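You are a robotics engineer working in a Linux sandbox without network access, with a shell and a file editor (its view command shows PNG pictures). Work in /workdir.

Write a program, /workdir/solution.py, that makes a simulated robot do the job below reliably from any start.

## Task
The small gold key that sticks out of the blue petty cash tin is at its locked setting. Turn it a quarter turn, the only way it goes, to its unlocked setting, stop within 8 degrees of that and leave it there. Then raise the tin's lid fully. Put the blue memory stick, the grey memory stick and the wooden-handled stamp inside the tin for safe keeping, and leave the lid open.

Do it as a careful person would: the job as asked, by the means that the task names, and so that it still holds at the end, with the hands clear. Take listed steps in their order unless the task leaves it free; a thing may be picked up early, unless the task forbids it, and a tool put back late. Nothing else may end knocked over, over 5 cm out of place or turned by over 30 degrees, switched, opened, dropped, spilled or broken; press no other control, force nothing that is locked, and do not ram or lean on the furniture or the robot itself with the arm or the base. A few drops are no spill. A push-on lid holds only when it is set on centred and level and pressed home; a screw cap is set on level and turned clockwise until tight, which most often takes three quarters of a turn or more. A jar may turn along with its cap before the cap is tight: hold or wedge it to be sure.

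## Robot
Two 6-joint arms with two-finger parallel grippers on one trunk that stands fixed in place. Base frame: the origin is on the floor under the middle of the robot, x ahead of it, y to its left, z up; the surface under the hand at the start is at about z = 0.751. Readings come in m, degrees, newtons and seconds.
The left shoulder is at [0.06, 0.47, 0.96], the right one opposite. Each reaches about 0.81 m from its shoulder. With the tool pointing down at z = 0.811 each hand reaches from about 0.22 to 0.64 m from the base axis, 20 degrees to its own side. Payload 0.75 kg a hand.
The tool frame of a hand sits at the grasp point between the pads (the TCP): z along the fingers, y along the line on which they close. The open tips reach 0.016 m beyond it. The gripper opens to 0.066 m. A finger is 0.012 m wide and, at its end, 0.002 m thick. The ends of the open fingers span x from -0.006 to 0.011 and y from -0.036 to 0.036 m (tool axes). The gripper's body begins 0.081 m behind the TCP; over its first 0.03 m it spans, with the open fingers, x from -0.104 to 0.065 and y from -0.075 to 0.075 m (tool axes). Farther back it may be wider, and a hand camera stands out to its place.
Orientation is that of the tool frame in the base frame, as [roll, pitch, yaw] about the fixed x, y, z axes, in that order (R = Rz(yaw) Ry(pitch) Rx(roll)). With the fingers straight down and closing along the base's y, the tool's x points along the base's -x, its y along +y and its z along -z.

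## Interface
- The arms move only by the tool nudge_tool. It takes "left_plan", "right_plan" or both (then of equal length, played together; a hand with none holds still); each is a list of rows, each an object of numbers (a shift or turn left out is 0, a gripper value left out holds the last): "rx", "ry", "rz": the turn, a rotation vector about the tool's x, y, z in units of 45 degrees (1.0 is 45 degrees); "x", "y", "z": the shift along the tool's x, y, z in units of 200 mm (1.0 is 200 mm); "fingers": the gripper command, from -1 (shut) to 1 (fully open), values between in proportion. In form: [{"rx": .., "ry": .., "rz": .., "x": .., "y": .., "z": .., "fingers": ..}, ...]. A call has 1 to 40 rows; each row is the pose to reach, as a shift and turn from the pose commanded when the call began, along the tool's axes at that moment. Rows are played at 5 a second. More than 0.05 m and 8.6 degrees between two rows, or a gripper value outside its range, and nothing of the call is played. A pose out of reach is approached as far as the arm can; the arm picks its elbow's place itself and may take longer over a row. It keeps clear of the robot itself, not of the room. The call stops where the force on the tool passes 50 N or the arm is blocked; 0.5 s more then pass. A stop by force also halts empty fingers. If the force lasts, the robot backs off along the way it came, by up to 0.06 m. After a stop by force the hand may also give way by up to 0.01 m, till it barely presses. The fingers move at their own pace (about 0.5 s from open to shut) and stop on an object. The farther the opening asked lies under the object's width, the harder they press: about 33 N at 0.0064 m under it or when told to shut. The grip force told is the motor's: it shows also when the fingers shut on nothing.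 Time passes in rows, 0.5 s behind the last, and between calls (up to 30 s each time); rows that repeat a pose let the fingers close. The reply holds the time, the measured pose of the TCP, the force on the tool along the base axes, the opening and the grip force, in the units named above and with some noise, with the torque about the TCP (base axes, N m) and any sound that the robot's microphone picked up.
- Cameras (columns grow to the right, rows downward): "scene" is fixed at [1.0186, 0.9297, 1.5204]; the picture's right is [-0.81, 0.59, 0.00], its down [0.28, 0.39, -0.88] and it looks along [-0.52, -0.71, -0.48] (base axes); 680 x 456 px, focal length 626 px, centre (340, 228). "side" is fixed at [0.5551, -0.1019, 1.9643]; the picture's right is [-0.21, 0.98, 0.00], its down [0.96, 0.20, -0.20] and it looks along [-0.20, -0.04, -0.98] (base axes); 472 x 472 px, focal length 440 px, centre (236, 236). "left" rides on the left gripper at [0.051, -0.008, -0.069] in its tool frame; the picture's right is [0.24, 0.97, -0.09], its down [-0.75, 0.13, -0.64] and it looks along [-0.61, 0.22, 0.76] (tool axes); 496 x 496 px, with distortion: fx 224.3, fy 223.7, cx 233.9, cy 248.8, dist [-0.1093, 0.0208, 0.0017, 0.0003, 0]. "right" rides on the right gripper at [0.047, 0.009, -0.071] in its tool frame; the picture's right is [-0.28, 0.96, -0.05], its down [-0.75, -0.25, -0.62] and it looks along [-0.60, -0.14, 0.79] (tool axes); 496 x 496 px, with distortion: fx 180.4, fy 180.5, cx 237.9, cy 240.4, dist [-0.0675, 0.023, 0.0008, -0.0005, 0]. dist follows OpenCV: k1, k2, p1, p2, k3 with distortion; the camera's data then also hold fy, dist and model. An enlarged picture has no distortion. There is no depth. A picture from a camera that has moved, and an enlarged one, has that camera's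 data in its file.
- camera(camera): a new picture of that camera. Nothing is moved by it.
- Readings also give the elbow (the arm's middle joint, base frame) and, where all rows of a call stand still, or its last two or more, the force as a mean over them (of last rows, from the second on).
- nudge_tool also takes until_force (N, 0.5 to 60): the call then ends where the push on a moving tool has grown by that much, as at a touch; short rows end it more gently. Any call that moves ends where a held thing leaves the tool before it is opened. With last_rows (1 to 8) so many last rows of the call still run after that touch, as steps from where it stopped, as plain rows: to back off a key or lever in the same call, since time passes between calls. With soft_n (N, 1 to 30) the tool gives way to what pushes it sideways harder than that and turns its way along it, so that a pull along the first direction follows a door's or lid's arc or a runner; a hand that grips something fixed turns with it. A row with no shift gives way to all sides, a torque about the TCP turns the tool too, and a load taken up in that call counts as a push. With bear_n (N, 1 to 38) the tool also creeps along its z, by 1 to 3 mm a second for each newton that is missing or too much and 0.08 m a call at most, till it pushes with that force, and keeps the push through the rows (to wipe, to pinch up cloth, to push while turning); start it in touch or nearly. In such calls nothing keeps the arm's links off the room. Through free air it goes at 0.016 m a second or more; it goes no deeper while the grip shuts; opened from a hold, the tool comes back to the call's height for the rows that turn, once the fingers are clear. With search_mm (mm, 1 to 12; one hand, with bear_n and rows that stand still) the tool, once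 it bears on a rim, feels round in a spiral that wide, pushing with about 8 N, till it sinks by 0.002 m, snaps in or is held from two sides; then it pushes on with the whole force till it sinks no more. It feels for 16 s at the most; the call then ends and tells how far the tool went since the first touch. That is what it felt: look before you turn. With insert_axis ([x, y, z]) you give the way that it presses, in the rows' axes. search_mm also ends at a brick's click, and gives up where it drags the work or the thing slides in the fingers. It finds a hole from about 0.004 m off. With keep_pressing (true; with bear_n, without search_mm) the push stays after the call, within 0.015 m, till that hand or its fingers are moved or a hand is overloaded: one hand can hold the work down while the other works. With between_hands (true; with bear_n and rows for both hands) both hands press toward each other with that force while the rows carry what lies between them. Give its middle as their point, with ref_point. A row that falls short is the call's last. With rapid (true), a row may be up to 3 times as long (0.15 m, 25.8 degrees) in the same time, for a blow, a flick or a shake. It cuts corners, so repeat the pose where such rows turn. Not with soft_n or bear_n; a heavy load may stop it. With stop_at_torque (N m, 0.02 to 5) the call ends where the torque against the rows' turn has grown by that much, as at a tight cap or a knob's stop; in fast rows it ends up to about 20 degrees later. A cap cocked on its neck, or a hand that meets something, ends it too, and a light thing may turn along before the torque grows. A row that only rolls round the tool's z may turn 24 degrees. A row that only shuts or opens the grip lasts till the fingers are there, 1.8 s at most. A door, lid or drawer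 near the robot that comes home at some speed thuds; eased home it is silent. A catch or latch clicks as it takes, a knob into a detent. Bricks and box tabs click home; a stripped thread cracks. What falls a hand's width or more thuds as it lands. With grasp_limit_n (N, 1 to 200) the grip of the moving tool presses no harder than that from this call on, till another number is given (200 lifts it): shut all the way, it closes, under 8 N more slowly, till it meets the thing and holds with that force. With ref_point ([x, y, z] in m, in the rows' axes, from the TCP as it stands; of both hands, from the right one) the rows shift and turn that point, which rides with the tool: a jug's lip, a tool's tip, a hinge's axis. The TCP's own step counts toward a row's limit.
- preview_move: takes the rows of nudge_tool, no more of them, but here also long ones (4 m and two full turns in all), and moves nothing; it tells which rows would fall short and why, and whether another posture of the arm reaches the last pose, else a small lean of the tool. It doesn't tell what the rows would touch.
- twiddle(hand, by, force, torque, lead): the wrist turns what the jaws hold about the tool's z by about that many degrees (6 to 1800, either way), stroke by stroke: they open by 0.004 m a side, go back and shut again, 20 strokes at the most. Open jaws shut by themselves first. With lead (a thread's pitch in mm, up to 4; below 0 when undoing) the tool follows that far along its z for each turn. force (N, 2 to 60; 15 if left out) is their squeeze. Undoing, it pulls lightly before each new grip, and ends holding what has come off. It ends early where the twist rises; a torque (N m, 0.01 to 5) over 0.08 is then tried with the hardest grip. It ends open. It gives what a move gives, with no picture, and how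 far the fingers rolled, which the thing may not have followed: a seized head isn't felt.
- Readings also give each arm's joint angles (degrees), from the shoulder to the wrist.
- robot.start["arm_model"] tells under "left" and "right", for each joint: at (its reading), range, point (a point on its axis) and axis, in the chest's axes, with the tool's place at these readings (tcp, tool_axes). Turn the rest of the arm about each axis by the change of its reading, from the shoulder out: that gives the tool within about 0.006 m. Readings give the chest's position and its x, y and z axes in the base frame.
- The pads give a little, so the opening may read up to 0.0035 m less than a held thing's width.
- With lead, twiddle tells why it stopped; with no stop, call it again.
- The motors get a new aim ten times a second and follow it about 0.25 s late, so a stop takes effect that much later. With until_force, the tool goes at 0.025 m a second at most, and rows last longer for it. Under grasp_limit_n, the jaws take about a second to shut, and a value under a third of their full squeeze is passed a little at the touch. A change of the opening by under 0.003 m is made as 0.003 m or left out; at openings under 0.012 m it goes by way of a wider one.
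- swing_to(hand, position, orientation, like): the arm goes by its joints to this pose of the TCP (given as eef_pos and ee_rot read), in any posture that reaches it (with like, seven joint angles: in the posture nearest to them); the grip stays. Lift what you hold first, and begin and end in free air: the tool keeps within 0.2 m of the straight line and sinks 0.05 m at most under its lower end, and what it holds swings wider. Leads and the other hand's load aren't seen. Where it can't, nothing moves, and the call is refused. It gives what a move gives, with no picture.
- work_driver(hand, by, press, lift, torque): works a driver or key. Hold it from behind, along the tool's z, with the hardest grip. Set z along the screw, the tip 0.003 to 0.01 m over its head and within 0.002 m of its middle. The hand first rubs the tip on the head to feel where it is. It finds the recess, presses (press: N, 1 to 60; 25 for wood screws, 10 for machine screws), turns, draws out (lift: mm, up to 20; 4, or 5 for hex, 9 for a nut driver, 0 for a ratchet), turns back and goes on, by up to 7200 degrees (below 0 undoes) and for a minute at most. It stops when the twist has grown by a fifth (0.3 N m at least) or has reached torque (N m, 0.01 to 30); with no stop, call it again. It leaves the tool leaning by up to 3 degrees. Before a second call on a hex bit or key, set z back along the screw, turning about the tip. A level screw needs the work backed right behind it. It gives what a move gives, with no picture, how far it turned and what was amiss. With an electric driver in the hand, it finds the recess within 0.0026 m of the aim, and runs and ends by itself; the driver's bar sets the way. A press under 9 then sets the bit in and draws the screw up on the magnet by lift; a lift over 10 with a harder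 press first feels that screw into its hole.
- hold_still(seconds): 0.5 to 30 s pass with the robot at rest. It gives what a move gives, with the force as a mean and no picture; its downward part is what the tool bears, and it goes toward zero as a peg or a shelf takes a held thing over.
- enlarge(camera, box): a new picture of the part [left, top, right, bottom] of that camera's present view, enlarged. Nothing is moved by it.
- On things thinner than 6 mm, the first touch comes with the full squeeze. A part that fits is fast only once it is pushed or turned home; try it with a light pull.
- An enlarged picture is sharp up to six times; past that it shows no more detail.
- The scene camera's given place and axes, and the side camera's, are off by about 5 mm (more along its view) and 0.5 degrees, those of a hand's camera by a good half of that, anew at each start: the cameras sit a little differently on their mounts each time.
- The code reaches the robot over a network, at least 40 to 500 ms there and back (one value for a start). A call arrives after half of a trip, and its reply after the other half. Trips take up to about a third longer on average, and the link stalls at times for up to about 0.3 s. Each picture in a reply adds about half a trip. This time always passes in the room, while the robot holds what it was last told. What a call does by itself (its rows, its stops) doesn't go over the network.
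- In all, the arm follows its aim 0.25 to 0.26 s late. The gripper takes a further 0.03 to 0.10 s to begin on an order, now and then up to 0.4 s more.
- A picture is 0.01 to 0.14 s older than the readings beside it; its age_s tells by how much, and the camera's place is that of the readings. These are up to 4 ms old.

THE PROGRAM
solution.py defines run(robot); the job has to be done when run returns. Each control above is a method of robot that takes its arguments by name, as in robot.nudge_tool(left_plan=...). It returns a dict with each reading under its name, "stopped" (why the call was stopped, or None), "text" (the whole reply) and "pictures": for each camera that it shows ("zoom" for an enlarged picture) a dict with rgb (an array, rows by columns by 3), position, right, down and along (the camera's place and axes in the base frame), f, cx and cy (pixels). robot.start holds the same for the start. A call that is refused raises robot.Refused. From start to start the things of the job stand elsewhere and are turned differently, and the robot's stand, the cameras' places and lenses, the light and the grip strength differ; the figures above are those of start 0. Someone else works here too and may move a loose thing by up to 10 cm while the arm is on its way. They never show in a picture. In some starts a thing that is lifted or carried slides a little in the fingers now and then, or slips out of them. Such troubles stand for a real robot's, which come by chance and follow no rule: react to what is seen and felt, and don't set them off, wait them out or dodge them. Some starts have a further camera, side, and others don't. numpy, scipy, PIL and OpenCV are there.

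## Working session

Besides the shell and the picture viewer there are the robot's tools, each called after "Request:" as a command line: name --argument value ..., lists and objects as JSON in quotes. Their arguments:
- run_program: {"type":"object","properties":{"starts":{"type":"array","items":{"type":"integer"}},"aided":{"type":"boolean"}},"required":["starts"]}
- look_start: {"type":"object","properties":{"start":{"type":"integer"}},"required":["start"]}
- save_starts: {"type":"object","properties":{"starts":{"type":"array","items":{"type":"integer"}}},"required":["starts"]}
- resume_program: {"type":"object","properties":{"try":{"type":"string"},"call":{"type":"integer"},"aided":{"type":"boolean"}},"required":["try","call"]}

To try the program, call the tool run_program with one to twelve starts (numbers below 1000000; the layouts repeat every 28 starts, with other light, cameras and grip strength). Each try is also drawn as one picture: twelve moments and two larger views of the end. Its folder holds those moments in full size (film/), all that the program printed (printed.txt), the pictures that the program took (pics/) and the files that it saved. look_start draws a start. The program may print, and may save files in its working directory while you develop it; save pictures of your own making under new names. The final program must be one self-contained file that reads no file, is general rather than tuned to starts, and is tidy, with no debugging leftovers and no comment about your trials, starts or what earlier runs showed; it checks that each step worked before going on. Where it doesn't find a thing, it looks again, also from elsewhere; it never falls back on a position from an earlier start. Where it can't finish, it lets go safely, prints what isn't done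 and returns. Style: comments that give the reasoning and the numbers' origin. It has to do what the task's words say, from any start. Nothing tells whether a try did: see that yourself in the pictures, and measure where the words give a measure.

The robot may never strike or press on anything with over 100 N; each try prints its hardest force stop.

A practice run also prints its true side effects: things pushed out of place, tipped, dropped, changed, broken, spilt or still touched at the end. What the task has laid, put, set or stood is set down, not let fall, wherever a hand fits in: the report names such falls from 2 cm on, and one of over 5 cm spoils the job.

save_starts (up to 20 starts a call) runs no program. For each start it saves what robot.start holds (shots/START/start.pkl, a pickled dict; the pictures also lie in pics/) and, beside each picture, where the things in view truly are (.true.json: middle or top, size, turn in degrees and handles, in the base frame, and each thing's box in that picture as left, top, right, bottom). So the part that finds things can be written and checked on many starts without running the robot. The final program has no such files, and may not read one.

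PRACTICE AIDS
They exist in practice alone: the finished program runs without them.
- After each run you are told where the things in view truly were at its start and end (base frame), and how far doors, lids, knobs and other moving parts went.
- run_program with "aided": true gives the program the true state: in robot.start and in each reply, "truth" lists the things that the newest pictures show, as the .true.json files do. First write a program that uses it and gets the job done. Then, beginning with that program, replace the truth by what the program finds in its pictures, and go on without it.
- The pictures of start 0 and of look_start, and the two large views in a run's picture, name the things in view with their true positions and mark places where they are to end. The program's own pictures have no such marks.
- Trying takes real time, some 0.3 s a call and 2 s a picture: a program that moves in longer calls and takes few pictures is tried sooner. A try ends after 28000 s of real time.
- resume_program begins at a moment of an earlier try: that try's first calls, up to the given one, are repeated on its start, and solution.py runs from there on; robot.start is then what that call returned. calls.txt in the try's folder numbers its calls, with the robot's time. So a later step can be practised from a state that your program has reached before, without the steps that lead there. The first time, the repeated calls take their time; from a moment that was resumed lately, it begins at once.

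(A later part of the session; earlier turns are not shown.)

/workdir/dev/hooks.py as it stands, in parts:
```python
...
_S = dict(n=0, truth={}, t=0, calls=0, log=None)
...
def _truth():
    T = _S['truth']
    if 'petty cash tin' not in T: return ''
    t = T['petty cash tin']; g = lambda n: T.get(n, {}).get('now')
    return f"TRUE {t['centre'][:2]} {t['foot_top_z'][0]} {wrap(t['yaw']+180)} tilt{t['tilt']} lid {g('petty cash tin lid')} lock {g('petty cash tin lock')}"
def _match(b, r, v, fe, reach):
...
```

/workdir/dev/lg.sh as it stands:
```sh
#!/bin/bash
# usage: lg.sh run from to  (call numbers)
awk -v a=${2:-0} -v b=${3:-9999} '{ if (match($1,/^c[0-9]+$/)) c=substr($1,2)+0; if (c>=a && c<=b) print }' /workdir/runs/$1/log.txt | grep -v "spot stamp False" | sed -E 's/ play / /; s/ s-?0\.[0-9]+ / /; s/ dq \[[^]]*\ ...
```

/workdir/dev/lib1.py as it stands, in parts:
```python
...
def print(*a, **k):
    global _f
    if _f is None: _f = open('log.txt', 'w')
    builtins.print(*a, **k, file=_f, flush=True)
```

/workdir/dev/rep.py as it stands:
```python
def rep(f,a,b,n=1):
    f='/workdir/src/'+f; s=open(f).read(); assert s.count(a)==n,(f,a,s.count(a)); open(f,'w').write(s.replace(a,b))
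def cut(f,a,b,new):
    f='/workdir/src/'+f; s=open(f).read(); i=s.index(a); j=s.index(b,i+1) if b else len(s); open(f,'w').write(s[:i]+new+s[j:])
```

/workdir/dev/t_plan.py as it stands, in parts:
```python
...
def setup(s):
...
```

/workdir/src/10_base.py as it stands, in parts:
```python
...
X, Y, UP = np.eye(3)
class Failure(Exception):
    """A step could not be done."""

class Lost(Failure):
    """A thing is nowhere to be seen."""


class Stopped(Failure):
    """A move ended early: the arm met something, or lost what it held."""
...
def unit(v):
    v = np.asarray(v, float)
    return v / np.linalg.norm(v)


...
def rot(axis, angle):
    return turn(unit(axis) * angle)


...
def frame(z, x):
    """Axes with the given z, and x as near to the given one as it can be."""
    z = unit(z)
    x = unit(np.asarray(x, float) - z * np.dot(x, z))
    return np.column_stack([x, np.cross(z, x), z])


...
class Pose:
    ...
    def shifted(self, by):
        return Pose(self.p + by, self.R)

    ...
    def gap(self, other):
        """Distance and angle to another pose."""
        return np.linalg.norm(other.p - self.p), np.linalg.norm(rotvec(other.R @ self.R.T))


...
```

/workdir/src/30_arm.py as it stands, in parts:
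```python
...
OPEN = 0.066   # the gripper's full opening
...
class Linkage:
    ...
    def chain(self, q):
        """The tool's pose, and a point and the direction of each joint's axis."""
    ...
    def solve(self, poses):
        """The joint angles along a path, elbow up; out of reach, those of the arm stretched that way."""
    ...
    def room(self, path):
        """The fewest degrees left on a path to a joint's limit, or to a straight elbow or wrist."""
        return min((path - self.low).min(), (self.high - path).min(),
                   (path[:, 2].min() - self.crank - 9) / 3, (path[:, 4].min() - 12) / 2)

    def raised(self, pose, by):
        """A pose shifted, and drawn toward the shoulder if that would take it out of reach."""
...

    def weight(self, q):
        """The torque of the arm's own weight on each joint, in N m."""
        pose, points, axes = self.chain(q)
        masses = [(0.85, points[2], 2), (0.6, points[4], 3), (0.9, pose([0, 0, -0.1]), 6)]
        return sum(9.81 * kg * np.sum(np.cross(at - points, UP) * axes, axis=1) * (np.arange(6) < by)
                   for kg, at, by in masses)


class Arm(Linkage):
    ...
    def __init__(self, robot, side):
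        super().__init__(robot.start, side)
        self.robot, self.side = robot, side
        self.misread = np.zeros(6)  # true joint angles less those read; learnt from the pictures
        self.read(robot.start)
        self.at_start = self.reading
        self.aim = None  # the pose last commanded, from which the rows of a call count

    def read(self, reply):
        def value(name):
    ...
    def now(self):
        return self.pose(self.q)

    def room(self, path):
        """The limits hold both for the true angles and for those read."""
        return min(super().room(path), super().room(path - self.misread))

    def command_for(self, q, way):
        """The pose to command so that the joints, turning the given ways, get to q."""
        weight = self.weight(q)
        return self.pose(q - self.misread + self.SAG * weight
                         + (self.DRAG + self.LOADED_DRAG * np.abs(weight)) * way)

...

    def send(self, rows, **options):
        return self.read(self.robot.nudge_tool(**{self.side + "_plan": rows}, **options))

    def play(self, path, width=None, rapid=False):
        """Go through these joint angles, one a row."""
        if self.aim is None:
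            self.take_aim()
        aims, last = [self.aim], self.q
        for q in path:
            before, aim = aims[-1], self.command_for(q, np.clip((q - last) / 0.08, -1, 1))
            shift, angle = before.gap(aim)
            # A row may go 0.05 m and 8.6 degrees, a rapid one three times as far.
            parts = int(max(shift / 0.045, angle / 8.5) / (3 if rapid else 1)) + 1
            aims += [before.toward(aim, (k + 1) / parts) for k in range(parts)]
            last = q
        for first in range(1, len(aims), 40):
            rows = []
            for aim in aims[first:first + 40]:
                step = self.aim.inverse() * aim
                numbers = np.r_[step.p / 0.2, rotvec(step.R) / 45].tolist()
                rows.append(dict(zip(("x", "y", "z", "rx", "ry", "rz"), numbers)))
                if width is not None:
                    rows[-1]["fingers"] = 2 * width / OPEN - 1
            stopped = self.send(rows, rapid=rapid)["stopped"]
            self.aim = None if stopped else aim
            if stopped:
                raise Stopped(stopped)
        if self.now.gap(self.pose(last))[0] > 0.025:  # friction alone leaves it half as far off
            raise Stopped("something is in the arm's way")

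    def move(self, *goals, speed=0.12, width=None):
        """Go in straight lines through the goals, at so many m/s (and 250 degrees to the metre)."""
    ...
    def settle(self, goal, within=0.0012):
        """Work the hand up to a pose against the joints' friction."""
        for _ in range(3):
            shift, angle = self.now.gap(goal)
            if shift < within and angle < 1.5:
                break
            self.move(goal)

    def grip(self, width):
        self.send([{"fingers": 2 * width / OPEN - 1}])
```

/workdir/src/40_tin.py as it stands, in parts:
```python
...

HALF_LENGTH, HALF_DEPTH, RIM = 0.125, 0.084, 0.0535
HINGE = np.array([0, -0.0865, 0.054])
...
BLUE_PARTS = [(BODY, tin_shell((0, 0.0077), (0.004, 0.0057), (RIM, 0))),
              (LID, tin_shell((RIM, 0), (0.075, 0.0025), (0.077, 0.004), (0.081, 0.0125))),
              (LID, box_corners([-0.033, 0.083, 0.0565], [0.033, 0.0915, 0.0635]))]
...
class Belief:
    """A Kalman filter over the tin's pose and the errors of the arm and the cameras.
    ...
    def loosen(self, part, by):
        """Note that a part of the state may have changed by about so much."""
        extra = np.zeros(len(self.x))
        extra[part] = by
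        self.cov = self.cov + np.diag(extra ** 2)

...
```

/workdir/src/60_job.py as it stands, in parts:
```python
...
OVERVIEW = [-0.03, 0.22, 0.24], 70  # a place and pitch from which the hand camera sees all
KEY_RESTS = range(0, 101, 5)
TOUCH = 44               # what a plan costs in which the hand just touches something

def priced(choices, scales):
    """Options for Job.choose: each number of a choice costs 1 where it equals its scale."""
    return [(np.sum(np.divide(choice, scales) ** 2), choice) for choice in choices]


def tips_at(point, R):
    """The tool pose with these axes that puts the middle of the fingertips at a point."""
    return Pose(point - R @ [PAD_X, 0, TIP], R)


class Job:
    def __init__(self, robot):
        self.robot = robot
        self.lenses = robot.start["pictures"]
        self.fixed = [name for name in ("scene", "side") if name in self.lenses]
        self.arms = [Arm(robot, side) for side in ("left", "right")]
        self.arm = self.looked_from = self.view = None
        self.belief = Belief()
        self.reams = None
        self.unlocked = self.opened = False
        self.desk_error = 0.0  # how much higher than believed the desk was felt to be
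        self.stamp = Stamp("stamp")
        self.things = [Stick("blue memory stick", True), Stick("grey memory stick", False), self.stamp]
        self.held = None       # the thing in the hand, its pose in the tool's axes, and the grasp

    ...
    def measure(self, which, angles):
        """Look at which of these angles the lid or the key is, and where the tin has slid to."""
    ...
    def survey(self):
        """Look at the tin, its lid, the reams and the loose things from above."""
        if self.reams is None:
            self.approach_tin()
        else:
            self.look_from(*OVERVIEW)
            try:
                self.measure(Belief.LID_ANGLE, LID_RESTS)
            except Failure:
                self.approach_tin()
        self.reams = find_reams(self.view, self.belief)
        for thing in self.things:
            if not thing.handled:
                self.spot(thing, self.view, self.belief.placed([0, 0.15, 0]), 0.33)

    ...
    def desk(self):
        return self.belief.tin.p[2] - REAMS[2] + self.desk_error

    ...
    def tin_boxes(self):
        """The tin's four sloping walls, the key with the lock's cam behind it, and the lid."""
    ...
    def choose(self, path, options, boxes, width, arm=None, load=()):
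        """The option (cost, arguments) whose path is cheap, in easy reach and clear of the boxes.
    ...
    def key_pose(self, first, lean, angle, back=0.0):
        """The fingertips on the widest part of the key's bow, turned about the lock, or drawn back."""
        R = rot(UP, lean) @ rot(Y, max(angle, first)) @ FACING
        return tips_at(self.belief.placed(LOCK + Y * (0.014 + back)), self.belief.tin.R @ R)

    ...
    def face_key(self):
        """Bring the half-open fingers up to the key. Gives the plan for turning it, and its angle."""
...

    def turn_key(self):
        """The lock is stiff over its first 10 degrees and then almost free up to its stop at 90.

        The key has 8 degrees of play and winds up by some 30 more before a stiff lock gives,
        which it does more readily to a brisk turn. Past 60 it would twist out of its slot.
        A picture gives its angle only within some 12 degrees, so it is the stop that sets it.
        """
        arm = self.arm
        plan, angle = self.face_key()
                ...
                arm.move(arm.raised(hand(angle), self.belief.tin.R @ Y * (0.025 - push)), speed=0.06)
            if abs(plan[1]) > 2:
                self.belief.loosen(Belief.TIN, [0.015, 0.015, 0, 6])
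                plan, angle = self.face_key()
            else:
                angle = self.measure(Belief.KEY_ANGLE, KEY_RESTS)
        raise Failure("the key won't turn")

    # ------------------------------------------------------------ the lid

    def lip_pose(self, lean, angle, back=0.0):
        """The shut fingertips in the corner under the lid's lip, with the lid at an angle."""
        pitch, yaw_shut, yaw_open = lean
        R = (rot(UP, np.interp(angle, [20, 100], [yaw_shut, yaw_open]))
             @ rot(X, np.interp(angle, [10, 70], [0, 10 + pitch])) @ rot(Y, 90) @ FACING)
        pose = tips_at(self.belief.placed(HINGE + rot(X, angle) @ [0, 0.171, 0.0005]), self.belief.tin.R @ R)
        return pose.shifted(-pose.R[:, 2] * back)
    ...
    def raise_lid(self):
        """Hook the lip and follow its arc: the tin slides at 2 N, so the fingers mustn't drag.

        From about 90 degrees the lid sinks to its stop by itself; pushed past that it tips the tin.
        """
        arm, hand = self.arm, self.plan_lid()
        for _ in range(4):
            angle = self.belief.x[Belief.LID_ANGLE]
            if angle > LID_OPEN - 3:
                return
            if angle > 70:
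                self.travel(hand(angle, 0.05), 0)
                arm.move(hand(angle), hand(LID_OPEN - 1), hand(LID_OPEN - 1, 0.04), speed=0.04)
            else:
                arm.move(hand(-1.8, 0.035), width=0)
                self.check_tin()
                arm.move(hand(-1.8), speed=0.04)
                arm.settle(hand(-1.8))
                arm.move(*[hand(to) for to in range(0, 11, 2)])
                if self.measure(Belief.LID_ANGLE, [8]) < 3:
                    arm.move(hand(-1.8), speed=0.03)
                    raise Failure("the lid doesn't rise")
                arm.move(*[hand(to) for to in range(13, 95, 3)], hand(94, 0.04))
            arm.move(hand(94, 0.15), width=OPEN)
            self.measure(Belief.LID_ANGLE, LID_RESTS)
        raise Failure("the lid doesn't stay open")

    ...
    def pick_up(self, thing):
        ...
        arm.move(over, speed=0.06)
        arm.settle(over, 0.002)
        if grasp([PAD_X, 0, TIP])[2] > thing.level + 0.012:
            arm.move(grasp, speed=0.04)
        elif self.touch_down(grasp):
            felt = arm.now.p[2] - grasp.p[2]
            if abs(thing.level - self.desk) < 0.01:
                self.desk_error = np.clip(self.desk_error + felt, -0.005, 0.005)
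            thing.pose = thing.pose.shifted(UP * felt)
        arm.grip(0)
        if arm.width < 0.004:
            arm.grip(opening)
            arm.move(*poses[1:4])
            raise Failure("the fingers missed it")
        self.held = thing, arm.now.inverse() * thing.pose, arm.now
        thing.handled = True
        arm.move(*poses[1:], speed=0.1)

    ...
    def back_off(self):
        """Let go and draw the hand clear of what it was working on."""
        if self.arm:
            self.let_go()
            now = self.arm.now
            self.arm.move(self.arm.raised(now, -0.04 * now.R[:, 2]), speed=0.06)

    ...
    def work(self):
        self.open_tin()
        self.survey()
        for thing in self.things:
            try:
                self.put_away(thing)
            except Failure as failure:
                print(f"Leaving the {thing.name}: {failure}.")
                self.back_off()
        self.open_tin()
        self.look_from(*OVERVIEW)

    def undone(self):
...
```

Request:
run_program --starts '[17,10]' --aided true

```text
start 17: the program ran to its end; ended at 248 s after 159 calls; force stops 0; side effects: cash box lid is still touched; picture: runs/028_start17/film.png
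truly, at the start (base frame, m): petty cash tin lock middle [0.509, 0.072, 0.881], turned to 0.0 degrees (shut 0.0, open 90.0); petty cash tin lid middle [0.52, 0.002, 0.922], turned to -0.0 degrees (shut 0.0, open 105.0); backup memory stick middle [0.397, 0.161, 0.746], turned 99.0 degrees; archive memory stick middle [0.699, 0.2, 0.746], turned 100.0 degrees; petty cash tin middle [0.52, -0.001, 0.873], turned -171.0 degrees; paid stamp middle [0.315, 0.114, 0.781], turned -1.0 degrees; petty cash key middle [0.506, 0.089, 0.879], turned -171.0 degrees; laptop lid middle [0.583, -0.622, 0.868], turned to 116.3 degrees (shut 0.0, open 116.0)
truly, at the end (base frame, m): petty cash tin lock middle [0.501, 0.068, 0.878], turned to 90.0 degrees (shut 0.0, open 90.0); petty cash tin lid middle [0.514, -0.002, 0.922], turned to -0.0 degrees (shut 0.0, open 105.0); backup memory stick middle [0.397, 0.161, 0.746], turned 99.0 degrees; archive memory stick middle [0.699, 0.2, 0.746], turned 100.0 degrees; petty cash tin middle [0.515, -0.005, 0.873], turned -168.0 degrees; paid stamp middle [0.315, 0.114, 0.781], turned -1.0 degrees; petty cash key middle [0.494, 0.093, 0.879], turned 13.0 degrees; ream of paper middle [0.536, -0.038, 0.82], turned -173.0 degrees; ream of paper middle [0.537, -0.038, 0.768], turned -175.0 degrees; pen pot middle [0.766, -0.167, 0.79], turned -132.0 degrees; water bottle middle [0.825, 0.125, 0.849], turned 122.0 degrees; lid middle [0.825, 0.125, 0.952], turned 122.0 degrees; forecast sheet middle [0.754, -0.264, 0.742], its own corners [[0.87, -0.404, 0.742], [0.925, -0.201, 0.742], [0.638, -0.124, 0.742], [0.583, -0.327, 0.742]], 100% lying open; calculator divide key middle [0.77, -0.274, 0.763], slid to -0.0 (shut 0.0, open 0.002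); calculator power-off key middle [0.76, -0.29, 0.763], slid to -0.0 (shut 0.0, open 0.002); calculator times key middle [0.78, -0.28, 0.762], slid to -0.0 (shut 0.0, open 0.002)
truly, parts that move: petty cash tin lock turns from 0 (shut) to 90 (open) degrees: 0 at the start, 0 to 90 on the way, 90 at the end; petty cash tin lid turns from 0 (shut) to 105 (open) degrees: -0 at the start, -0 to -0 on the way, -0 at the end; laptop lid turns from 0 (shut) to 116 (open) degrees: 116.3 at the start, 116.3 to 116.3 on the way, 116.3 at the end; calculator divide key slides from 0 (shut) to 2 (open) mm: -0 at the start, -0 to -0 on the way, -0 at the end; calculator power-off key slides from 0 (shut) to 2 (open) mm: -0 at the start, -0 to -0 on the way, -0 at the end; calculator times key slides from 0 (shut) to 2 (open) mm: -0 at the start, -0 to -0 on the way, -0 at the end
lean 25 [[-42.  40.  56.   0.  59.  -0.]]
braced [ 0.002 -0.05   0.089] [13.4 12.1 29.2]
{} [33, 43, 38, 30] (2, 88, 0.0017) key 23.0 8 tin [0.52, 0.0] -171.0
{'push': 7} [12, 31, 21, 27] (0, 90, 0.0021) key 27.0 7 tin [0.519, -0.004] -170.0
{'push': 14} [13, 28, 30, 14] (-2, 92, 0.0021) key 23.0 26 tin [0.518, -0.006] -169.0
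{'tx': 8} [34, 46, 46, 31] (-3, 93, 0.0019) key 22.0 12 tin [0.517, -0.005] -169.0
{'tx': -8} [41, 33, 30, 20] (4, 86, 0.0017) key 20.0 -2 tin [0.516, -0.005] -168.0
{'ty': 8} [29, 2, 'GAVE'] None key 22.0 118 tin [0.516, -0.004] -168.0
{'ty': -8} [42, 35, 21, 22] (-179, 90, 0.0019) key 25.0 109 tin [0.517, -0.006] -168.0
{'sx': 8} [35, 30, 38, 48] (-177, 90, 0.0017) key 26.0 119 tin [0.516, -0.005] -168.0
{'sx': -8} [34, 41, 47, 46] (176, 90, 0.0019) key 24.0 110 tin [0.516, -0.005] -168.0
{'sy': 8} [33, 35, 27, 19] (-177, 90, 0.0021) key 30.0 125 tin [0.515, -0.005] -168.0

start 10: the program ran to its end; ended at 247 s after 214 calls; force stops 0; side effects: cash box lid is still touched; picture: runs/028_start10/film.png
truly, at the start (base frame, m): petty cash tin lock middle [0.495, 0.023, 0.89], turned to 0.0 degrees (shut 0.0, open 90.0); petty cash tin lid middle [0.487, -0.047, 0.932], turned to -0.0 degrees (shut 0.0, open 105.0); backup memory stick middle [0.402, 0.119, 0.756], turned 86.0 degrees; archive memory stick middle [0.65, 0.137, 0.756], turned 95.0 degrees; petty cash tin middle [0.487, -0.05, 0.882], turned 174.0 degrees; paid stamp middle [0.354, 0.209, 0.791], turned 55.0 degrees; laptop lid middle [0.461, -0.652, 0.877], turned to 116.3 degrees (shut 0.0, open 116.0); petty cash key middle [0.496, 0.041, 0.889], turned 174.0 degrees
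truly, at the end (base frame, m): petty cash tin lock middle [0.495, 0.02, 0.888], turned to 90.0 degrees (shut 0.0, open 90.0); petty cash tin lid middle [0.488, -0.051, 0.932], turned to -0.0 degrees (shut 0.0, open 105.0); backup memory stick middle [0.402, 0.119, 0.756], turned 86.0 degrees; archive memory stick middle [0.65, 0.137, 0.756], turned 95.0 degrees; petty cash tin middle [0.488, -0.053, 0.882], turned 176.0 degrees; paid stamp middle [0.354, 0.209, 0.791], turned 55.0 degrees; petty cash key middle [0.496, 0.046, 0.889], turned -3.0 degrees; ream of paper middle [0.482, -0.067, 0.83], turned -179.0 degrees; ream of paper middle [0.482, -0.067, 0.778], turned 179.0 degrees; water bottle middle [0.791, 0.208, 0.858], turned 97.0 degrees; lid middle [0.791, 0.208, 0.962], turned 97.0 degrees; water glass middle [0.828, 0.042, 0.797], turned 38.0 degrees; forecast sheet middle [0.672, -0.317, 0.752], its own corners [[0.771, -0.469, 0.752], [0.849, -0.274, 0.752], [0.573, -0.164, 0.752], [0.495, -0.36, 0.752]], 100% lying open; calculator divide key middle [0.686, -0.328, 0.773], slid to -0.0 (shut 0.0, open 0.002); pen pot middle [0.801, -0.132, 0.8], turned 125.0 degrees; calculator power-off key middle [0.675, -0.343, 0.773], slid to -0.0 (shut 0.0, open 0.002)
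truly, parts that move: petty cash tin lock turns from 0 (shut) to 90 (open) degrees: 0 at the start, 0 to 90 on the way, 90 at the end; petty cash tin lid turns from 0 (shut) to 105 (open) degrees: -0 at the start, -0 to -0 on the way, -0 at the end; laptop lid turns from 0 (shut) to 116 (open) degrees: 116.3 at the start, 116.3 to 116.3 on the way, 116.3 at the end; calculator memory plus key slides from 0 (shut) to 2 (open) mm: -0 at the start, -0 to -0 on the way, -0 at the end; calculator divide key slides from 0 (shut) to 2 (open) mm: -0 at the start, -0 to -0 on the way, -0 at the end; calculator power-off key slides from 0 (shut) to 2 (open) mm: -0 at the start, -0 to -0 on the way, -0 at the end
lean 10 [[-41.  39.  54.  -0.  78.   0.]]
braced [ 0.    -0.05   0.086] [-17.  -15.1  17.2]
{} [28, 28, 24, 27] (-2, 95, 0.0034) key 21.0 17 tin [0.486, -0.05] 174.0
{'push': 7} [17, 26, 24, 34] (-2, 94, 0.0044) key 22.0 16 tin [0.487, -0.052] 175.0
{'push': 14} [2, 15, 29, 24] (-1, 94, 0.0034) key 22.0 7 tin [0.487, -0.053] 176.0
{'tx': 8} [35, 37, 37, 32] (-3, 94, 0.0044) key 21.0 7 tin [0.487, -0.053] 176.0
{'tx': -8} [38, 36, 33, 34] (1, 88, 0.0051) key 21.0 5 tin [0.485, -0.053] 177.0
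{'ty': 8} [24, 29, 26, 10] (-2, 92, 0.0039) key 21.0 10 tin [0.485, -0.053] 177.0
{'ty': -8} [26, 29, 26, 24] (1, 89, 0.0022) key 21.0 10 tin [0.484, -0.054] 179.0
{'sx': 8} [33, 35, -1, 'GAVE'] (-1, 93, 0.001) key 21.0 129 tin [0.484, -0.053] 179.0
{'sx': -8} [27, 21, 8, 21] (-178, 90, 0.0022) key 24.0 93 tin [0.488, -0.053] 176.0
{'sy': 8} [31, 31, 27, 27] (-177, 90, 0.002) key 26.0 125 tin [0.487, -0.053] 176.0
{'sy': -8} [30, 43, 46, 42] (-178, 90, 0.0036) key 26.0 125 tin [0.488, -0.053] 176.0
{'d': 0} [32, 36, 39, 40] (-178, 90, 0.0032) key 27.0 125 tin [0.488, -0.053] 176.0
{'d': -9} [31, 31, 33, 29] (-179, 90, 0.0037) key 29.0 130 tin [0.488, -0.053] 176.0
```

```bash
cd /workdir
dev/lg.sh 022_start22 28 200 | grep -v "^M \|PIC" | cut -c1-170 | head -64
```

```text
c28 raise_lid p=[.474 .066 1.103] err=[-.9 .2 -.1] .2d q=[27 22 82 87 61 -12] F=[18 -11 1] w=.0657 gf=.0
c30 travel<look_from p=[.498 .222 1.091] err=[.3 .1 .6] .3d q=[22 29 45 20 101 -73] F=[-14 6 -12] w=.0657 gf=.0
spot blue True [.393 .145 .75] z0 .746 yaw 171 up 1.0 sc [1.03] T [.387 .142 .751] z0 .747 yaw 80.0 tilt 90
spot grey True [.663 .153 .75] z0 .746 yaw -180 up 1.0 sc [.83] T [.657 .149 .751] z0 .747 yaw 91.0 tilt 90
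spot stamp True [.341 .26 .785] z0 .746 yaw 22 up 1.0 sc [.92, .71] T [.336 .257 .786] z0 .747 yaw 23.0 tilt 0
grasp blue cost 2.5 open .034 [.39 .146 .763] z[.63 -.1 -.77] y[.16 .99 .]
c32 travel<pick_up p=[.395 .175 .864] err=[.2 -.1 .3] .3d q=[53 15 121 -66 29 99] F=[1 -3 6] w=.0657 gf=.0
spot blue True [.39 .145 .75] z0 .746 yaw 169 up 1.0 sc [1.09] T [.387 .142 .751] z0 .747 yaw 80.0 tilt 90
grasp blue cost 1.0 open .034 [.386 .146 .763] z[.63 -.12 -.77] y[.19 .98 .]
c34 pick_up p=[.387 .146 .799] err=[1 -.4 .7] .3d q=[56 27 118 -82 27 118] F=[-1 2 6] w=.0338 gf=.0
spot blue True [.391 .146 .75] z0 .746 yaw 170 up 1.0 sc [1.01] T [.387 .142 .751] z0 .747 yaw 80.0 tilt 90
c36 pick_up p=[.388 .146 .78] err=[.7 -.4 .6] .2d q=[56 31 117 -87 28 125] F=[-6 9 7] w=.0338 gf=.1
c37 touch_down<pick_up p=[.388 .146 .769] err=[.9 -.2 .4] .3d q=[56 33 117 -90 28 128] F=[-7 9 7] w=.0338 gf=.1
c38 touch_down<pick_up p=[.388 .147 .766] err=[.3 .7 .7] .3d q=[56 33 117 -90 28 129] F=[-5 9 10] w=.0338 gf=.0
c39 touch_down<pick_up p=[.388 .147 .766] err=[.6 .3 3.4] .6d q=[56 33 117 -91 28 130] F=[-12 9 18] w=.0347 gf=3.9
!! nudge_tool stopped in row 1 (left hand): the force on the tool passed its limit at 62 N (the readings are from after the stop); the commanded pose is now the measured 
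c40 grip (0,) w=.0245 gf=.1 p=[.3887 .1479 .7662] F=[1 -2 -1]
c41 pick_up p=[.387 .151 .955] err=[.4 4.6 7] 1.6d q=[56 7 112 -47 41 78] F=[. 2 -9] w=.0248 gf=.1
place cost 1.6 [-.001 -.027 .022] z[.44 -.48 -.76] y[.74 .67 -.]
c42 travel<put_in p=[.486 -.02 .97] err=[2.6 5.9 18.9] 2.0d q=[50 35 65 -4 38 6] F=[-15 17 -4] w=.0248 gf=.1
c44 set_down<put_in p=[.484 -.019 .904] err=[3.6 5 11.3] 1.3d q=[50 39 71 -5 29 6] F=[4 -4 6] w=.0248 gf=.1
c45 touch_down<set_down p=[.486 -.02 .892] err=[5.3 4.6 12.3] 1.7d q=[50 40 72 -5 27 7] F=[-2 3 4] w=.0248 gf=.1
c46 grip (.0388,) w=.0387 gf=.0 p=[.486 -.0201 .8921] F=[-1 1 -2]
c47 set_down<put_in p=[.484 -.018 .968] err=[3.2 6.4 10] 1.5d q=[50 35 66 -4 38 5] F=[-2 1 -9] w=.0387 gf=.1
c48 grip (.066,) w=.066 gf=.0 p=[.484 -.0181 .9688] F=[3 -4 -7]
spot blue False sc [] T [.389 .144 .751] z0 .747 yaw 82.0 tilt 90
c50 travel<look_from p=[.476 .098 1.027] err=[.3 6.6 15.6] 1.9d q=[39 40 36 7 96 -48] F=[10 -8 7] w=.066 gf=.1
spot blue True [.393 .147 .754] z0 .750 yaw 172 up 1.0 sc [1.11] T [.389 .144 .751] z0 .747 yaw 82.0 tilt 90
grasp blue cost 2.3 open .034 [.388 .15 .769] z[.62 -.17 -.76] y[.14 .98 -.1]
c52 travel<pick_up p=[.39 .153 .877] err=[1.2 3.6 8] 1.4d q=[55 14 119 -65 28 105] F=[-. -2 4] w=.066 gf=.1
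spot blue True [.392 .149 .754] z0 .750 yaw 173 up 1.0 sc [1.04] T [.389 .144 .751] z0 .747 yaw 82.0 tilt 90
grasp blue cost 1.6 open .034 [.387 .151 .769] z[.63 -.16 -.76] y[.13 .99 -.1]
c54 pick_up p=[.389 .156 .812] err=[1.9 5.3 8.5] 1.2d q=[55 24 121 -87 26 129] F=[-1 -1 6] w=.0338 gf=.1
spot blue True [.39 .149 .754] z0 .750 yaw 174 up 1.0 sc [.96] T [.389 .144 .751] z0 .747 yaw 82.0 tilt 90
c56 pick_up p=[.388 .157 .794] err=[2.5 5.5 9.5] 1.2d q=[55 27 121 -91 27 136] F=[-6 10 7] w=.0338 gf=.0
c57 settle<pick_up p=[.387 .155 .793] err=[1.6 3.8 8.2] 1.2d q=[55 28 121 -91 27 136] F=[-6 8 5] w=.0338 gf=.0
c58 settle<pick_up p=[.387 .155 .793] err=[1.5 3.7 8.1] 1.2d q=[55 28 121 -91 27 136] F=[-6 8 5] w=.0338 gf=.1
c59 settle<pick_up p=[.387 .155 .793] err=[1.5 3.7 8.1] 1.2d q=[55 28 121 -91 27 136] F=[-6 8 6] w=.0338 gf=.1
c60 touch_down<pick_up p=[.388 .155 .783] err=[2 3.6 9.4] 1.3d q=[55 29 120 -93 27 139] F=[-6 9 7] w=.0338 gf=.1
c61 grip (0,) w=.0 gf=25.8 p=[.3871 .1541 .782] F=[-6 9 8]
c62 grip (.034,) w=.0341 gf=.2 p=[.3872 .1541 .782] F=[2 -. .]
c63 pick_up p=[.389 .156 .878] err=[2.1 4.8 8.8] 1.6d q=[55 14 120 -66 29 105] F=[-1 2 -10] w=.0341 gf=.1
FAILURE Failure the fingers missed it
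c64 travel<look_from p=[.488 .23 1.108] err=[-6 7.3 17] 2.1d q=[26 28 40 9 107 -70] F=[-23 10 -17] w=.066 gf=.1
spot blue True [.394 .15 .756] z0 .752 yaw 173 up 1.0 sc [1.02] T [.389 .144 .751] z0 .747 yaw 82.0 tilt 90
grasp blue cost 2.4 open .034 [.389 .152 .772] z[.63 -.16 -.76] y[.13 .99 -.1]
c66 travel<pick_up p=[.39 .156 .879] err=[1.1 3.6 7.1] 1.2d q=[54 14 119 -64 28 104] F=[1 -3 5] w=.066 gf=.2
spot blue True [.39 .149 .756] z0 .752 yaw 173 up 1.0 sc [1.0] T [.389 .144 .751] z0 .747 yaw 82.0 tilt 90
grasp blue cost 1.6 open .034 [.385 .151 .772] z[.63 -.16 -.76] y[.12 .99 -.1]
c68 pick_up p=[.387 .155 .815] err=[2 3.7 8.7] 1.5d q=[55 24 121 -86 26 129] F=[2 -3 5] w=.0341 gf=.0
spot blue True [.388 .149 .756] z0 .752 yaw 171 up 1.0 sc [.91] T [.389 .144 .751] z0 .747 yaw 82.0 tilt 90
c70 pick_up p=[.385 .155 .797] err=[2.5 3.3 10.2] 1.7d q=[55 26 122 -93 26 136] F=[-2 -2 6] w=.0341 gf=.0
c71 settle<pick_up p=[.386 .155 .796] err=[2.7 3.3 8.9] 1.7d q=[55 27 122 -94 25 136] F=[-7 8 6] w=.0341 gf=.1
c72 settle<pick_up p=[.385 .154 .795] err=[2.3 3.1 8.1] 1.5d q=[55 27 122 -94 25 136] F=[-7 11 6] w=.0341 gf=.0
c73 settle<pick_up p=[.385 .154 .795] err=[2.1 2.8 8] 1.4d q=[55 27 122 -94 26 136] F=[-6 8 6] w=.0341 gf=.1
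c74 touch_down<pick_up p=[.386 .154 .786] err=[2.6 2.5 9.7] 1.4d q=[55 28 122 -98 26 140] F=[-6 7 7] w=.0341 gf=.0
c75 grip (0,) w=.0 gf=25.9 p=[.3859 .1543 .7855] F=[-3 2 4]
c76 grip (.034,) w=.0341 gf=.0 p=[.3859 .1544 .7855] F=[2 1 1]
c77 pick_up p=[.387 .157 .88] err=[1.5 5.5 8.8] 1.7d q=[55 14 120 -65 30 105] F=[-. 2 -9] w=.0341 gf=.0
FAILURE Failure the fingers missed it
c78 travel<look_from p=[.489 .23 1.107] err=[-4.8 7.3 15.7] 2.0d q=[25 29 40 10 107 -70] F=[-22 11 -16] w=.066 gf=.0
spot blue True [.394 .15 .756] z0 .752 yaw 173 up 1.0 sc [1.03] T [.389 .144 .751] z0 .747 yaw 82.0 tilt 90
grasp blue cost 2.5 open .034 [.391 .15 .77] z[.64 -.07 -.77] y[.12 .99 .]
c80 travel<pick_up p=[.396 .185 .879] err=[.5 5.3 9.1] 1.6d q=[53 13 121 -63 33 99] F=[1 -3 6] w=.066 gf=.0
```

```bash
cd /workdir && cat dev/t_plan.py dev/load.py
```

```text
exec(open('/workdir/dev/load.py').read())
import os
from multiprocessing import Pool
def setup(s):
    st,T=shot(s); t=true_tin(T)
    class Rb: start=st
    j=Job(Rb); j.belief.x[6:10]=[*t.p,heading(t.R[:,0])]
    f=f'/workdir/dev/reams{s}.pkl'
    if not os.path.exists(f):
        v=View(st['pictures']['scene'],'scene'); b,q=j.belief.match(v,tin_edges,14); b.set_camera(v); r=b.tin.inverse()*find_reams(v,b); pickle.dump((r.p,r.R),open(f,'wb'))
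    j.reams=j.belief.tin*Pose(*ld(f))
    for th,n,dy in zip(j.things,('backup memory stick','archive memory stick','paid stamp'),(90,90,0)):
        x=T[n]; th.pose=level_pose([*x['centre'][:2],j.desk],x['yaw']+dy)*level_pose([-.006*(dy>0),0,0],0)
    j.arm=min(j.arms,key=lambda a:j.plan_key(a)[1]); return j
def describe(j,th,poses,cost,opening):
    g=poses[0]; y=g.R[:,1]
    return f" | {th.name[:4]} c{cost:.0f} o{opening*1000:.0f} p{np.degrees(np.arcsin(-g.R[2,0])):.0f} l{np.degrees(np.arcsin(y[2])):.0f} y{wrap(heading(y)-heading(th.pose.R[:,0])):.0f} r{j.arm.room(j.arm.solve(poses)):.0f}"
def one(s):
    t0=time.time(); j=setup(s); hand,c=j.plan_key(j.arm); o=f"{s:2d} {j.arm.side[0]} key{c:.0f}{hand if c>1 else ''} {time.time()-t0:.0f}s"
    j.belief.x[11]=105
    for th in j.things:
        t0=time.time(); poses,cost,opening=j.plan_grasp(th); o+=describe(j,th,poses,cost,opening)
        j.held=th,poses[0].inverse()*th.pose,poses[0]; j.arm.width=min(opening-th.SPARE+.003,.054)
        p,c=j.plan_place(); th.stowed=True; th.pose=p*j.held[1]; j.held=None
        o+=f" > c{c:.0f} {(j.belief.tin.local(th.middle())[:2]*1000).round().astype(int)} t{np.degrees(np.arccos(min(th.pose.R[2,2],1))):.0f} {time.time()-t0:.0f}s"
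    return o
if __name__=='__main__':
    for o in Pool(2).map(one,[int(a) for a in sys.argv[1:]] or range(28)): print(' '.join(o.split()))
import glob,pickle,json,numpy as np,cv2,sys,time
from PIL import Image
np.set_printoptions(precision=4,suppress=True,linewidth=200)
for _f in sorted(glob.glob('/workdir/src/*.py')):
    exec(compile(open(_f).read(),_f,'exec'))
def ld(f): return pickle.load(open(f,'rb'))
def true_tin(T):
    t=T['petty cash tin']; p=np.array(t['centre']); p[2]=t['foot_top_z'][0]
    return level_pose(p,t['yaw']+180)
def shot(s):
    T={}
    for f in glob.glob(f'/workdir/shots/{s}/pics/*.true.json'):
        for t in json.load(open(f))['things']: T[t['name']]=t
    return ld(f'/workdir/shots/{s}/start.pkl'),T
SHOTS=sorted(int(f.split('/')[-1]) for f in glob.glob('/workdir/shots/*'))
def mont(ims,cols,out='/workdir/dev/m1.png',size=None):
    ims=[np.clip(i,0,255).astype(np.uint8) for i in ims]
    ims=[np.dstack([i]*3) if i.ndim==2 else i for i in ims]
    if size: ims=[cv2.resize(i,(size,int(size*i.shape[0]/i.shape[1])),interpolation=cv2.INTER_AREA) for i in ims]
    w=max(i.shape[1] for i in ims);h=max(i.shape[0] for i in ims)
    W=np.zeros((-(-len(ims)//cols)*h,cols*w,3),np.uint8)
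    for j,i in enumerate(ims): W[(j//cols)*h:(j//cols)*h+i.shape[0],(j%cols)*w:(j%cols)*w+i.shape[1]]=i
    Image.fromarray(W).save(out)
def dots(im,px,c,r=1):
    for x,y in np.reshape(px,(-1,2)): cv2.circle(im,(int(round(x)),int(round(y))),r,c,-1)
class FakeArm(Linkage):
    def __init__(s,d):
        super().__init__(ld('/workdir/shots/0/start.pkl'),d['cam']); s.reading=Pose(d['p'],d['R']); s.read_q=s.solve([s.reading])[0]; s.width=d['w']
def view_of(d):
    return View(d['pic'],'hand',FakeArm(d)) if d['cam'] in('left','right') else View(d['pic'],d['cam'])
def draw_tin(v,b,reach=3):
    b.set_camera(v); im=v.rgb.copy(); im[v.hidden]*=[1,.6,.6]
    for part,c in BLUE_PARTS+METAL_PARTS:
        cv2.polylines(im,[cv2.convexHull(np.clip(v.project(b.placed(c,part)),-1e4,1e4).astype(np.float32)).round().astype(np.int32)],True,(255,255,0),1)
    dots(im,tin_edges(v,b,reach)[2],(255,0,0),1); return im
```

```bash
cd /workdir && cp -r src dev/src_bak3 && cat > /tmp/ed.py <<'E'
exec(open('/workdir/dev/rep.py').read())
A='30_arm.py'; J='60_job.py'
rep('10_base.py','''class Lost(Failure):
    """A thing is nowhere to be seen."""''','''class Hopeless(Failure):
    """Every way of doing a step has been tried."""''')
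rep(J,'Lost','Hopeless',2)
cut(A,'    def weight(self, q):','        return sum(9.81','''    def weight(self, q, press):
        """The torque on each joint, in N m, of the arm's weight less what the fingertips press down with."""
        pose, points, axes = self.chain(q)
        loads = [(8.3, points[2], 2), (5.9, points[4], 3), (8.8, pose([0, 0, -0.1]), 6), (-press, pose.p, 6)]
''')
rep(A,'''        return sum(9.81 * kg * np.sum(np.cross(at - points, UP) * axes, axis=1) * (np.arange(6) < by)
                   for kg, at, by in masses)''','''        return sum(newtons * np.sum(np.cross(at - points, UP) * axes, axis=1) * (np.arange(6) < joints)
                   for newtons, at, joints in loads)''')
rep(A,'self.weight(q)','self.weight(q, self.press)')
rep(A,'''from which the rows of a call count
''','''from which the rows of a call count
        self.press = 0   # how hard the fingertips are to press down, in newtons
''')
cut(A,'    def send(self','    def play(','''    def send(self, rows, aim, rapid=False):
        stopped = self.read(self.robot.nudge_tool(**{self.side + "_plan": rows}, rapid=rapid))["stopped"]
        self.aim = None if stopped else aim
        if stopped:
            raise Stopped(stopped)

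''')
rep(A,'''            stopped = self.send(rows, rapid=rapid)["stopped"]
            self.aim = None if stopped else aim
            if stopped:
                raise Stopped(stopped)
''','''            self.send(rows, aim, rapid)
''')
rep(A,'''self.send([{"fingers": 2 * width / OPEN - 1}])''','''self.send([{"fingers": 2 * width / OPEN - 1}], self.aim)''')
rep(J,'Y * (0.014 + back)','Y * (0.013 + back)')
cut(J,'    def turn_key(self):','    # ------------------------------------------------------------ the lid','''    def take_key(self, plan, angle):
        pose = self.key_pose(*plan, angle)
        self.arm.move(pose, speed=0.1)
        self.arm.settle(pose)
        self.arm.grip(0)

    def leave_key(self, plan, back):
        """Let go of the key, draw back so far and look. Gives the plan for going on, and its angle."""
        swung = abs(plan[1]) > 2  # a leaning hand swings the tin round to it
        self.arm.grip(0.04)
        if back or swung:
            self.arm.move(self.arm.raised(self.arm.now, self.belief.tin.R @ Y * 0.025), speed=0.06)
        if swung:
            self.belief.loosen(Belief.TIN, [0.015, 0.015, 0, 6])
            return self.face_key()
        return plan, self.measure(Belief.KEY_ANGLE, KEY_RESTS)

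    def hold_down(self, arm):
        """Press on the back of the lid, behind its handle, with 30 N, if this arm reaches it."""
        tin = self.belief.tin

        def path(along, forward, lean):
            point = tin([along, forward - 0.05, TOP + 0.01])
            out = unit((point - arm.shoulder) * [1, 1, 0])
            pose = tips_at(point, rot(np.cross(out, UP), lean) @ frame(-UP, -out))
            return [arm.raised(pose, UP * 0.06), pose]
        ways = itertools.product(np.arange(-0.09, 0.1, 0.03), (0, 0.09), range(0, 81, 5))
        other_hand = tin, [-0.12, 0.1, -0.1], [0.12, 0.5, 0.3]
        way, cost = self.choose(path, priced(ways, [0.03, 0.04, 40]), self.tin_boxes() + [other_hand], 0.04, arm)
        if cost < TOUCH:
            over, near = path(*way)
            arm.move(over, width=0.04)
            arm.move(near, speed=0.05)
            for arm.press in (15, 30):  # the arm is so soft that the first 15 N also close the gap
                arm.move(*[arm.now.shifted(-UP * 0.002)] * 2)

    def free_lock(self, plan):
        """Get the lock past its first 10 degrees, where it is stiff. Gives the plan and the key's angle.

        The key winds up in its slot and passes on the most, 0.35 N m, at about 45 degrees; a
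        brisk turn adds a little, and much farther on it would twist out. Loaded edgeways it
        passes on a third more, but then the other hand has to keep the tin from sliding.
        """
        helper = next(arm for arm in self.arms if arm is not self.arm)
        try:
            for edgeways in (0, -0.008, 0.008, -0.012, 0.012, -0.005, 0.005, -0.016, 0.016, -0.01, 0.01):
                if edgeways and not helper.press:
                    self.hold_down(helper)
                    self.measure(Belief.KEY_ANGLE, KEY_RESTS)
                # Pushing in by 2 mm keeps the key home. A leaning hand pushes farther, so that
                # no corner of the tin swings out over the desk.
                hand = partial(self.key_pose, *plan, back=-0.002 - HALF_LENGTH * np.radians(abs(plan[1])))
                load = self.belief.tin.R @ unit(X + UP) * edgeways * bool(helper.press)
                self.take_key(plan, 0)
                stroke = [hand(0), *[hand(angle).shifted(load) for angle in (14, 39, 64)], hand(40)]
                self.arm.play(self.arm.solve(stroke), rapid=True)
                plan, angle = self.leave_key(plan, back=False)
                if angle > KEY_SLACK:
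                    return plan, angle
            raise Hopeless("the key won't turn")
        finally:
            helper.press = 0
            if helper.now.gap(helper.at_start)[0] > 0.03:
                helper.move(helper.now, helper.raised(helper.now, UP * 0.07), helper.at_start)

    def turn_key(self):
        """A picture gives the key's angle only within some 12 degrees, so the stop at 90 has to set it."""
        plan, angle = self.face_key()
        for _ in range(4):
            if angle > 78 and self.key_at_stop:
                return
            if angle <= KEY_SLACK:
                plan, angle = self.free_lock(plan)
            self.take_key(plan, min(angle, 98))
            # The lock trails the hand by 14 degrees. Push the key home, go well up against the
            # stop, and come back to where no twist is left in the key.
            angles = *range(int(angle), 116, 7), 116, 116, 106, 98
            self.arm.move(*[self.key_pose(*plan, to, -0.002) for to in angles], speed=0.16)
            self.key_at_stop = True
            plan, angle = self.leave_key(plan, back=True)
        raise Failure("the key doesn't stay turned")

''')
rep(J,'''"""Let go of the key, draw back so far and look. Gives''','''"""Let go of the key, maybe draw back, and look. Gives''')
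rep(J,'''KEY_RESTS = range(0, 101, 5)
''','''KEY_RESTS = range(0, 101, 5)  # the lock's 90 degrees and the key's play in it
KEY_SLACK = 27           # a key that hasn't moved the lock springs back to less than this
''')
rep(J,"self.unlocked = self.opened = False\n        self.desk_error","self.key_at_stop = self.unlocked = self.opened = False\n        self.desk_error")
rep('40_tin.py','HALF_LENGTH, HALF_DEPTH, RIM = 0.125, 0.084, 0.0535','HALF_LENGTH, HALF_DEPTH, RIM, TOP = 0.125, 0.084, 0.0535, 0.081')
rep('40_tin.py','(0.081, 0.0125)','(TOP, 0.0125)')
rep(J,'''                arm.move(*[hand(to) for to in range(0, 11, 2)])
''','''                # A lid that sticks would lift the tin with it. Spread between the lip and the
                # lock 15 mm below it, the fingers prise it off by 5 degrees.
                arm.move(hand(0), hand(2))
                arm.move(hand(3), hand(4), hand(5.5), width=0.03)
                arm.move(hand(10), width=0)
''')
rep(J,'''            thing.pose = thing.pose.shifted(UP * felt)
''','''            thing.pose = thing.pose.shifted(UP * felt)
            arm.move(arm.now.shifted(UP * 0.0007))  # fingertips that scrape along would jam
''')
rep(J,'''                return
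            except Failure:
                self.back_off()
                if not tries_left:
                    raise
''','''                return
            except Failure as failure:
                self.back_off()
                if isinstance(failure, Hopeless) or not tries_left:
                    raise
''')
E
python /tmp/ed.py && cat > dev/t_hold.py <<'E'
exec(open('/workdir/dev/t_plan.py').read().split("def one(")[0])
def one(s):
    j=setup(s); h=[a for a in j.arms if a is not j.arm][0]; o=[f"{s} {h.side[0]} tin {j.belief.tin.p[:2]} {j.belief.x[9]:.0f}"]
    ch=j.choose
    def c(*a,**k):
        r=ch(*a,**k); o.append(f"{np.round(r[0],2)} c{r[1]:.0f}"); return r
    j.choose=c
    def play(path,*a,**k): o.append(f"r{h.room(path):.0f}"); h.read_q=path[-1]
    h.play=play
    try:
        j.hold_down(h)
        if h.press: h.move(h.now,h.raised(h.now,UP*.07),h.at_start)
    except Failure as e: o.append(str(e))
    return ' '.join(' '.join(o).split())
if __name__=='__main__':
    for o in Pool(2).map(one,[int(a) for a in sys.argv[1:]] or range(28)): print(o)
E
OMP_NUM_THREADS=1 python dev/t_hold.py
```

```text
0 r tin [0.535 0.017] 6 [ 0. 0. 25.] c0 r6 r6 r6 r6 r6
1 r tin [ 0.516 -0.011] 3 [ 0. 0. 20.] c0 r8 r8 r9 r9 r8
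2 r tin [0.496 0.005] 9 [ 0. 0. 20.] c0 r8 r8 r9 r9 r8
3 r tin [ 0.483 -0.015] -5 [ 0. 0. 10.] c0 r8 r8 r8 r8 r8
4 r tin [0.543 0.132] 44 [-0.03 0. 50. ] c4 r7 r7 r7 r7 r7
5 r tin [0.51 0.076] -5 [ 0. 0. 30.] c1 r7 r7 r7 r7 r7
6 r tin [ 0.469 -0.026] 5 [0. 0. 5.] c0 r6 r6 r6 r7 r7
7 r tin [ 0.408 -0.029] -3 [0. 0. 0.] c0 r5 r9 r12 r12 r1
8 r tin [ 0.475 -0.025] -2 [0. 0. 5.] c0 r6 r6 r6 r7 r7
9 r tin [ 0.442 -0.011] 3 [0. 0. 5.] c0 r8 r8 r9 r9 r8
10 r tin [ 0.487 -0.05 ] -6 [0. 0. 5.] c0 r8 r8 r8 r8 r8
11 r tin [0.513 0.011] 2 [ 0. 0. 20.] c0 r6 r6 r7 r7 r7
12 r tin [0.462 0.305] 44 [-0.09 0. 60. ] c14 r5 r5 r5 r5 r5
13 r tin [ 0.404 -0.074] -4 [0. 0. 0.] c0 r13 r14 r17 r17 r12
14 r tin [0.546 0.032] 2 [ 0. 0. 30.] c1 r7 r7 r7 r7 r7
15 r tin [ 0.466 -0.033] 1 [0. 0. 5.] c0 r7 r8 r9 r9 r4
16 r tin [0.488 0.009] 4 [ 0. 0. 15.] c0 r6 r6 r6 r7 r7
17 r tin [ 0.52 -0.001] 9 [ 0. 0. 20.] c0 r7 r7 r7 r7 r7
18 l tin [ 0.52 -0.422] -4 [0. 0. 0.] c64
19 r tin [ 0.472 -0.005] -10 [ 0. 0. 10.] c0 r8 r8 r9 r9 r8
20 r tin [0.532 0.045] 1 [ 0. 0. 30.] c1 r7 r7 r7 r7 r7
21 r tin [0.503 0.017] -3 [ 0. 0. 20.] c0 r8 r8 r8 r9 r8
22 r tin [0.482 0.003] -9 [ 0. 0. 10.] c0 r5 r5 r6 r6 r6
23 r tin [0.482 0.05 ] 6 [ 0. 0. 25.] c0 r8 r8 r9 r9 r8
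24 r tin [ 0.492 -0.001] 0 [ 0. 0. 15.] c0 r8 r8 r8 r8 r8
25 r tin [ 0.497 -0.047] 3 [ 0. 0. 10.] c0 r8 r8 r9 r9 r8
26 r tin [0.511 0.012] -2 [ 0. 0. 20.] c0 r7 r7 r8 r8 r8
27 l tin [ 0.486 -0.615] -0 [0. 0. 0.] c64
```

```bash
cd /workdir; python - <<'E'
s=open('/workdir/dev/hooks.py').read()
s=s.replace('''lock {g('petty cash tin lock')}"''','''lock {g('petty cash tin lock')}" + _keyout()
def _keyout():
    T = _S['truth']
    try: return " k%.0f" % (1000 * np.linalg.norm(np.subtract(T['petty cash key']['centre'], T['petty cash tin lock']['pivot'])) - 21)
    except KeyError: return ""''')
open('/workdir/dev/hooks.py','w').write(s)
E
cat src/*.py dev/hooks.py > solution.py && python -m py_compile solution.py
```

```text
(no output)
```

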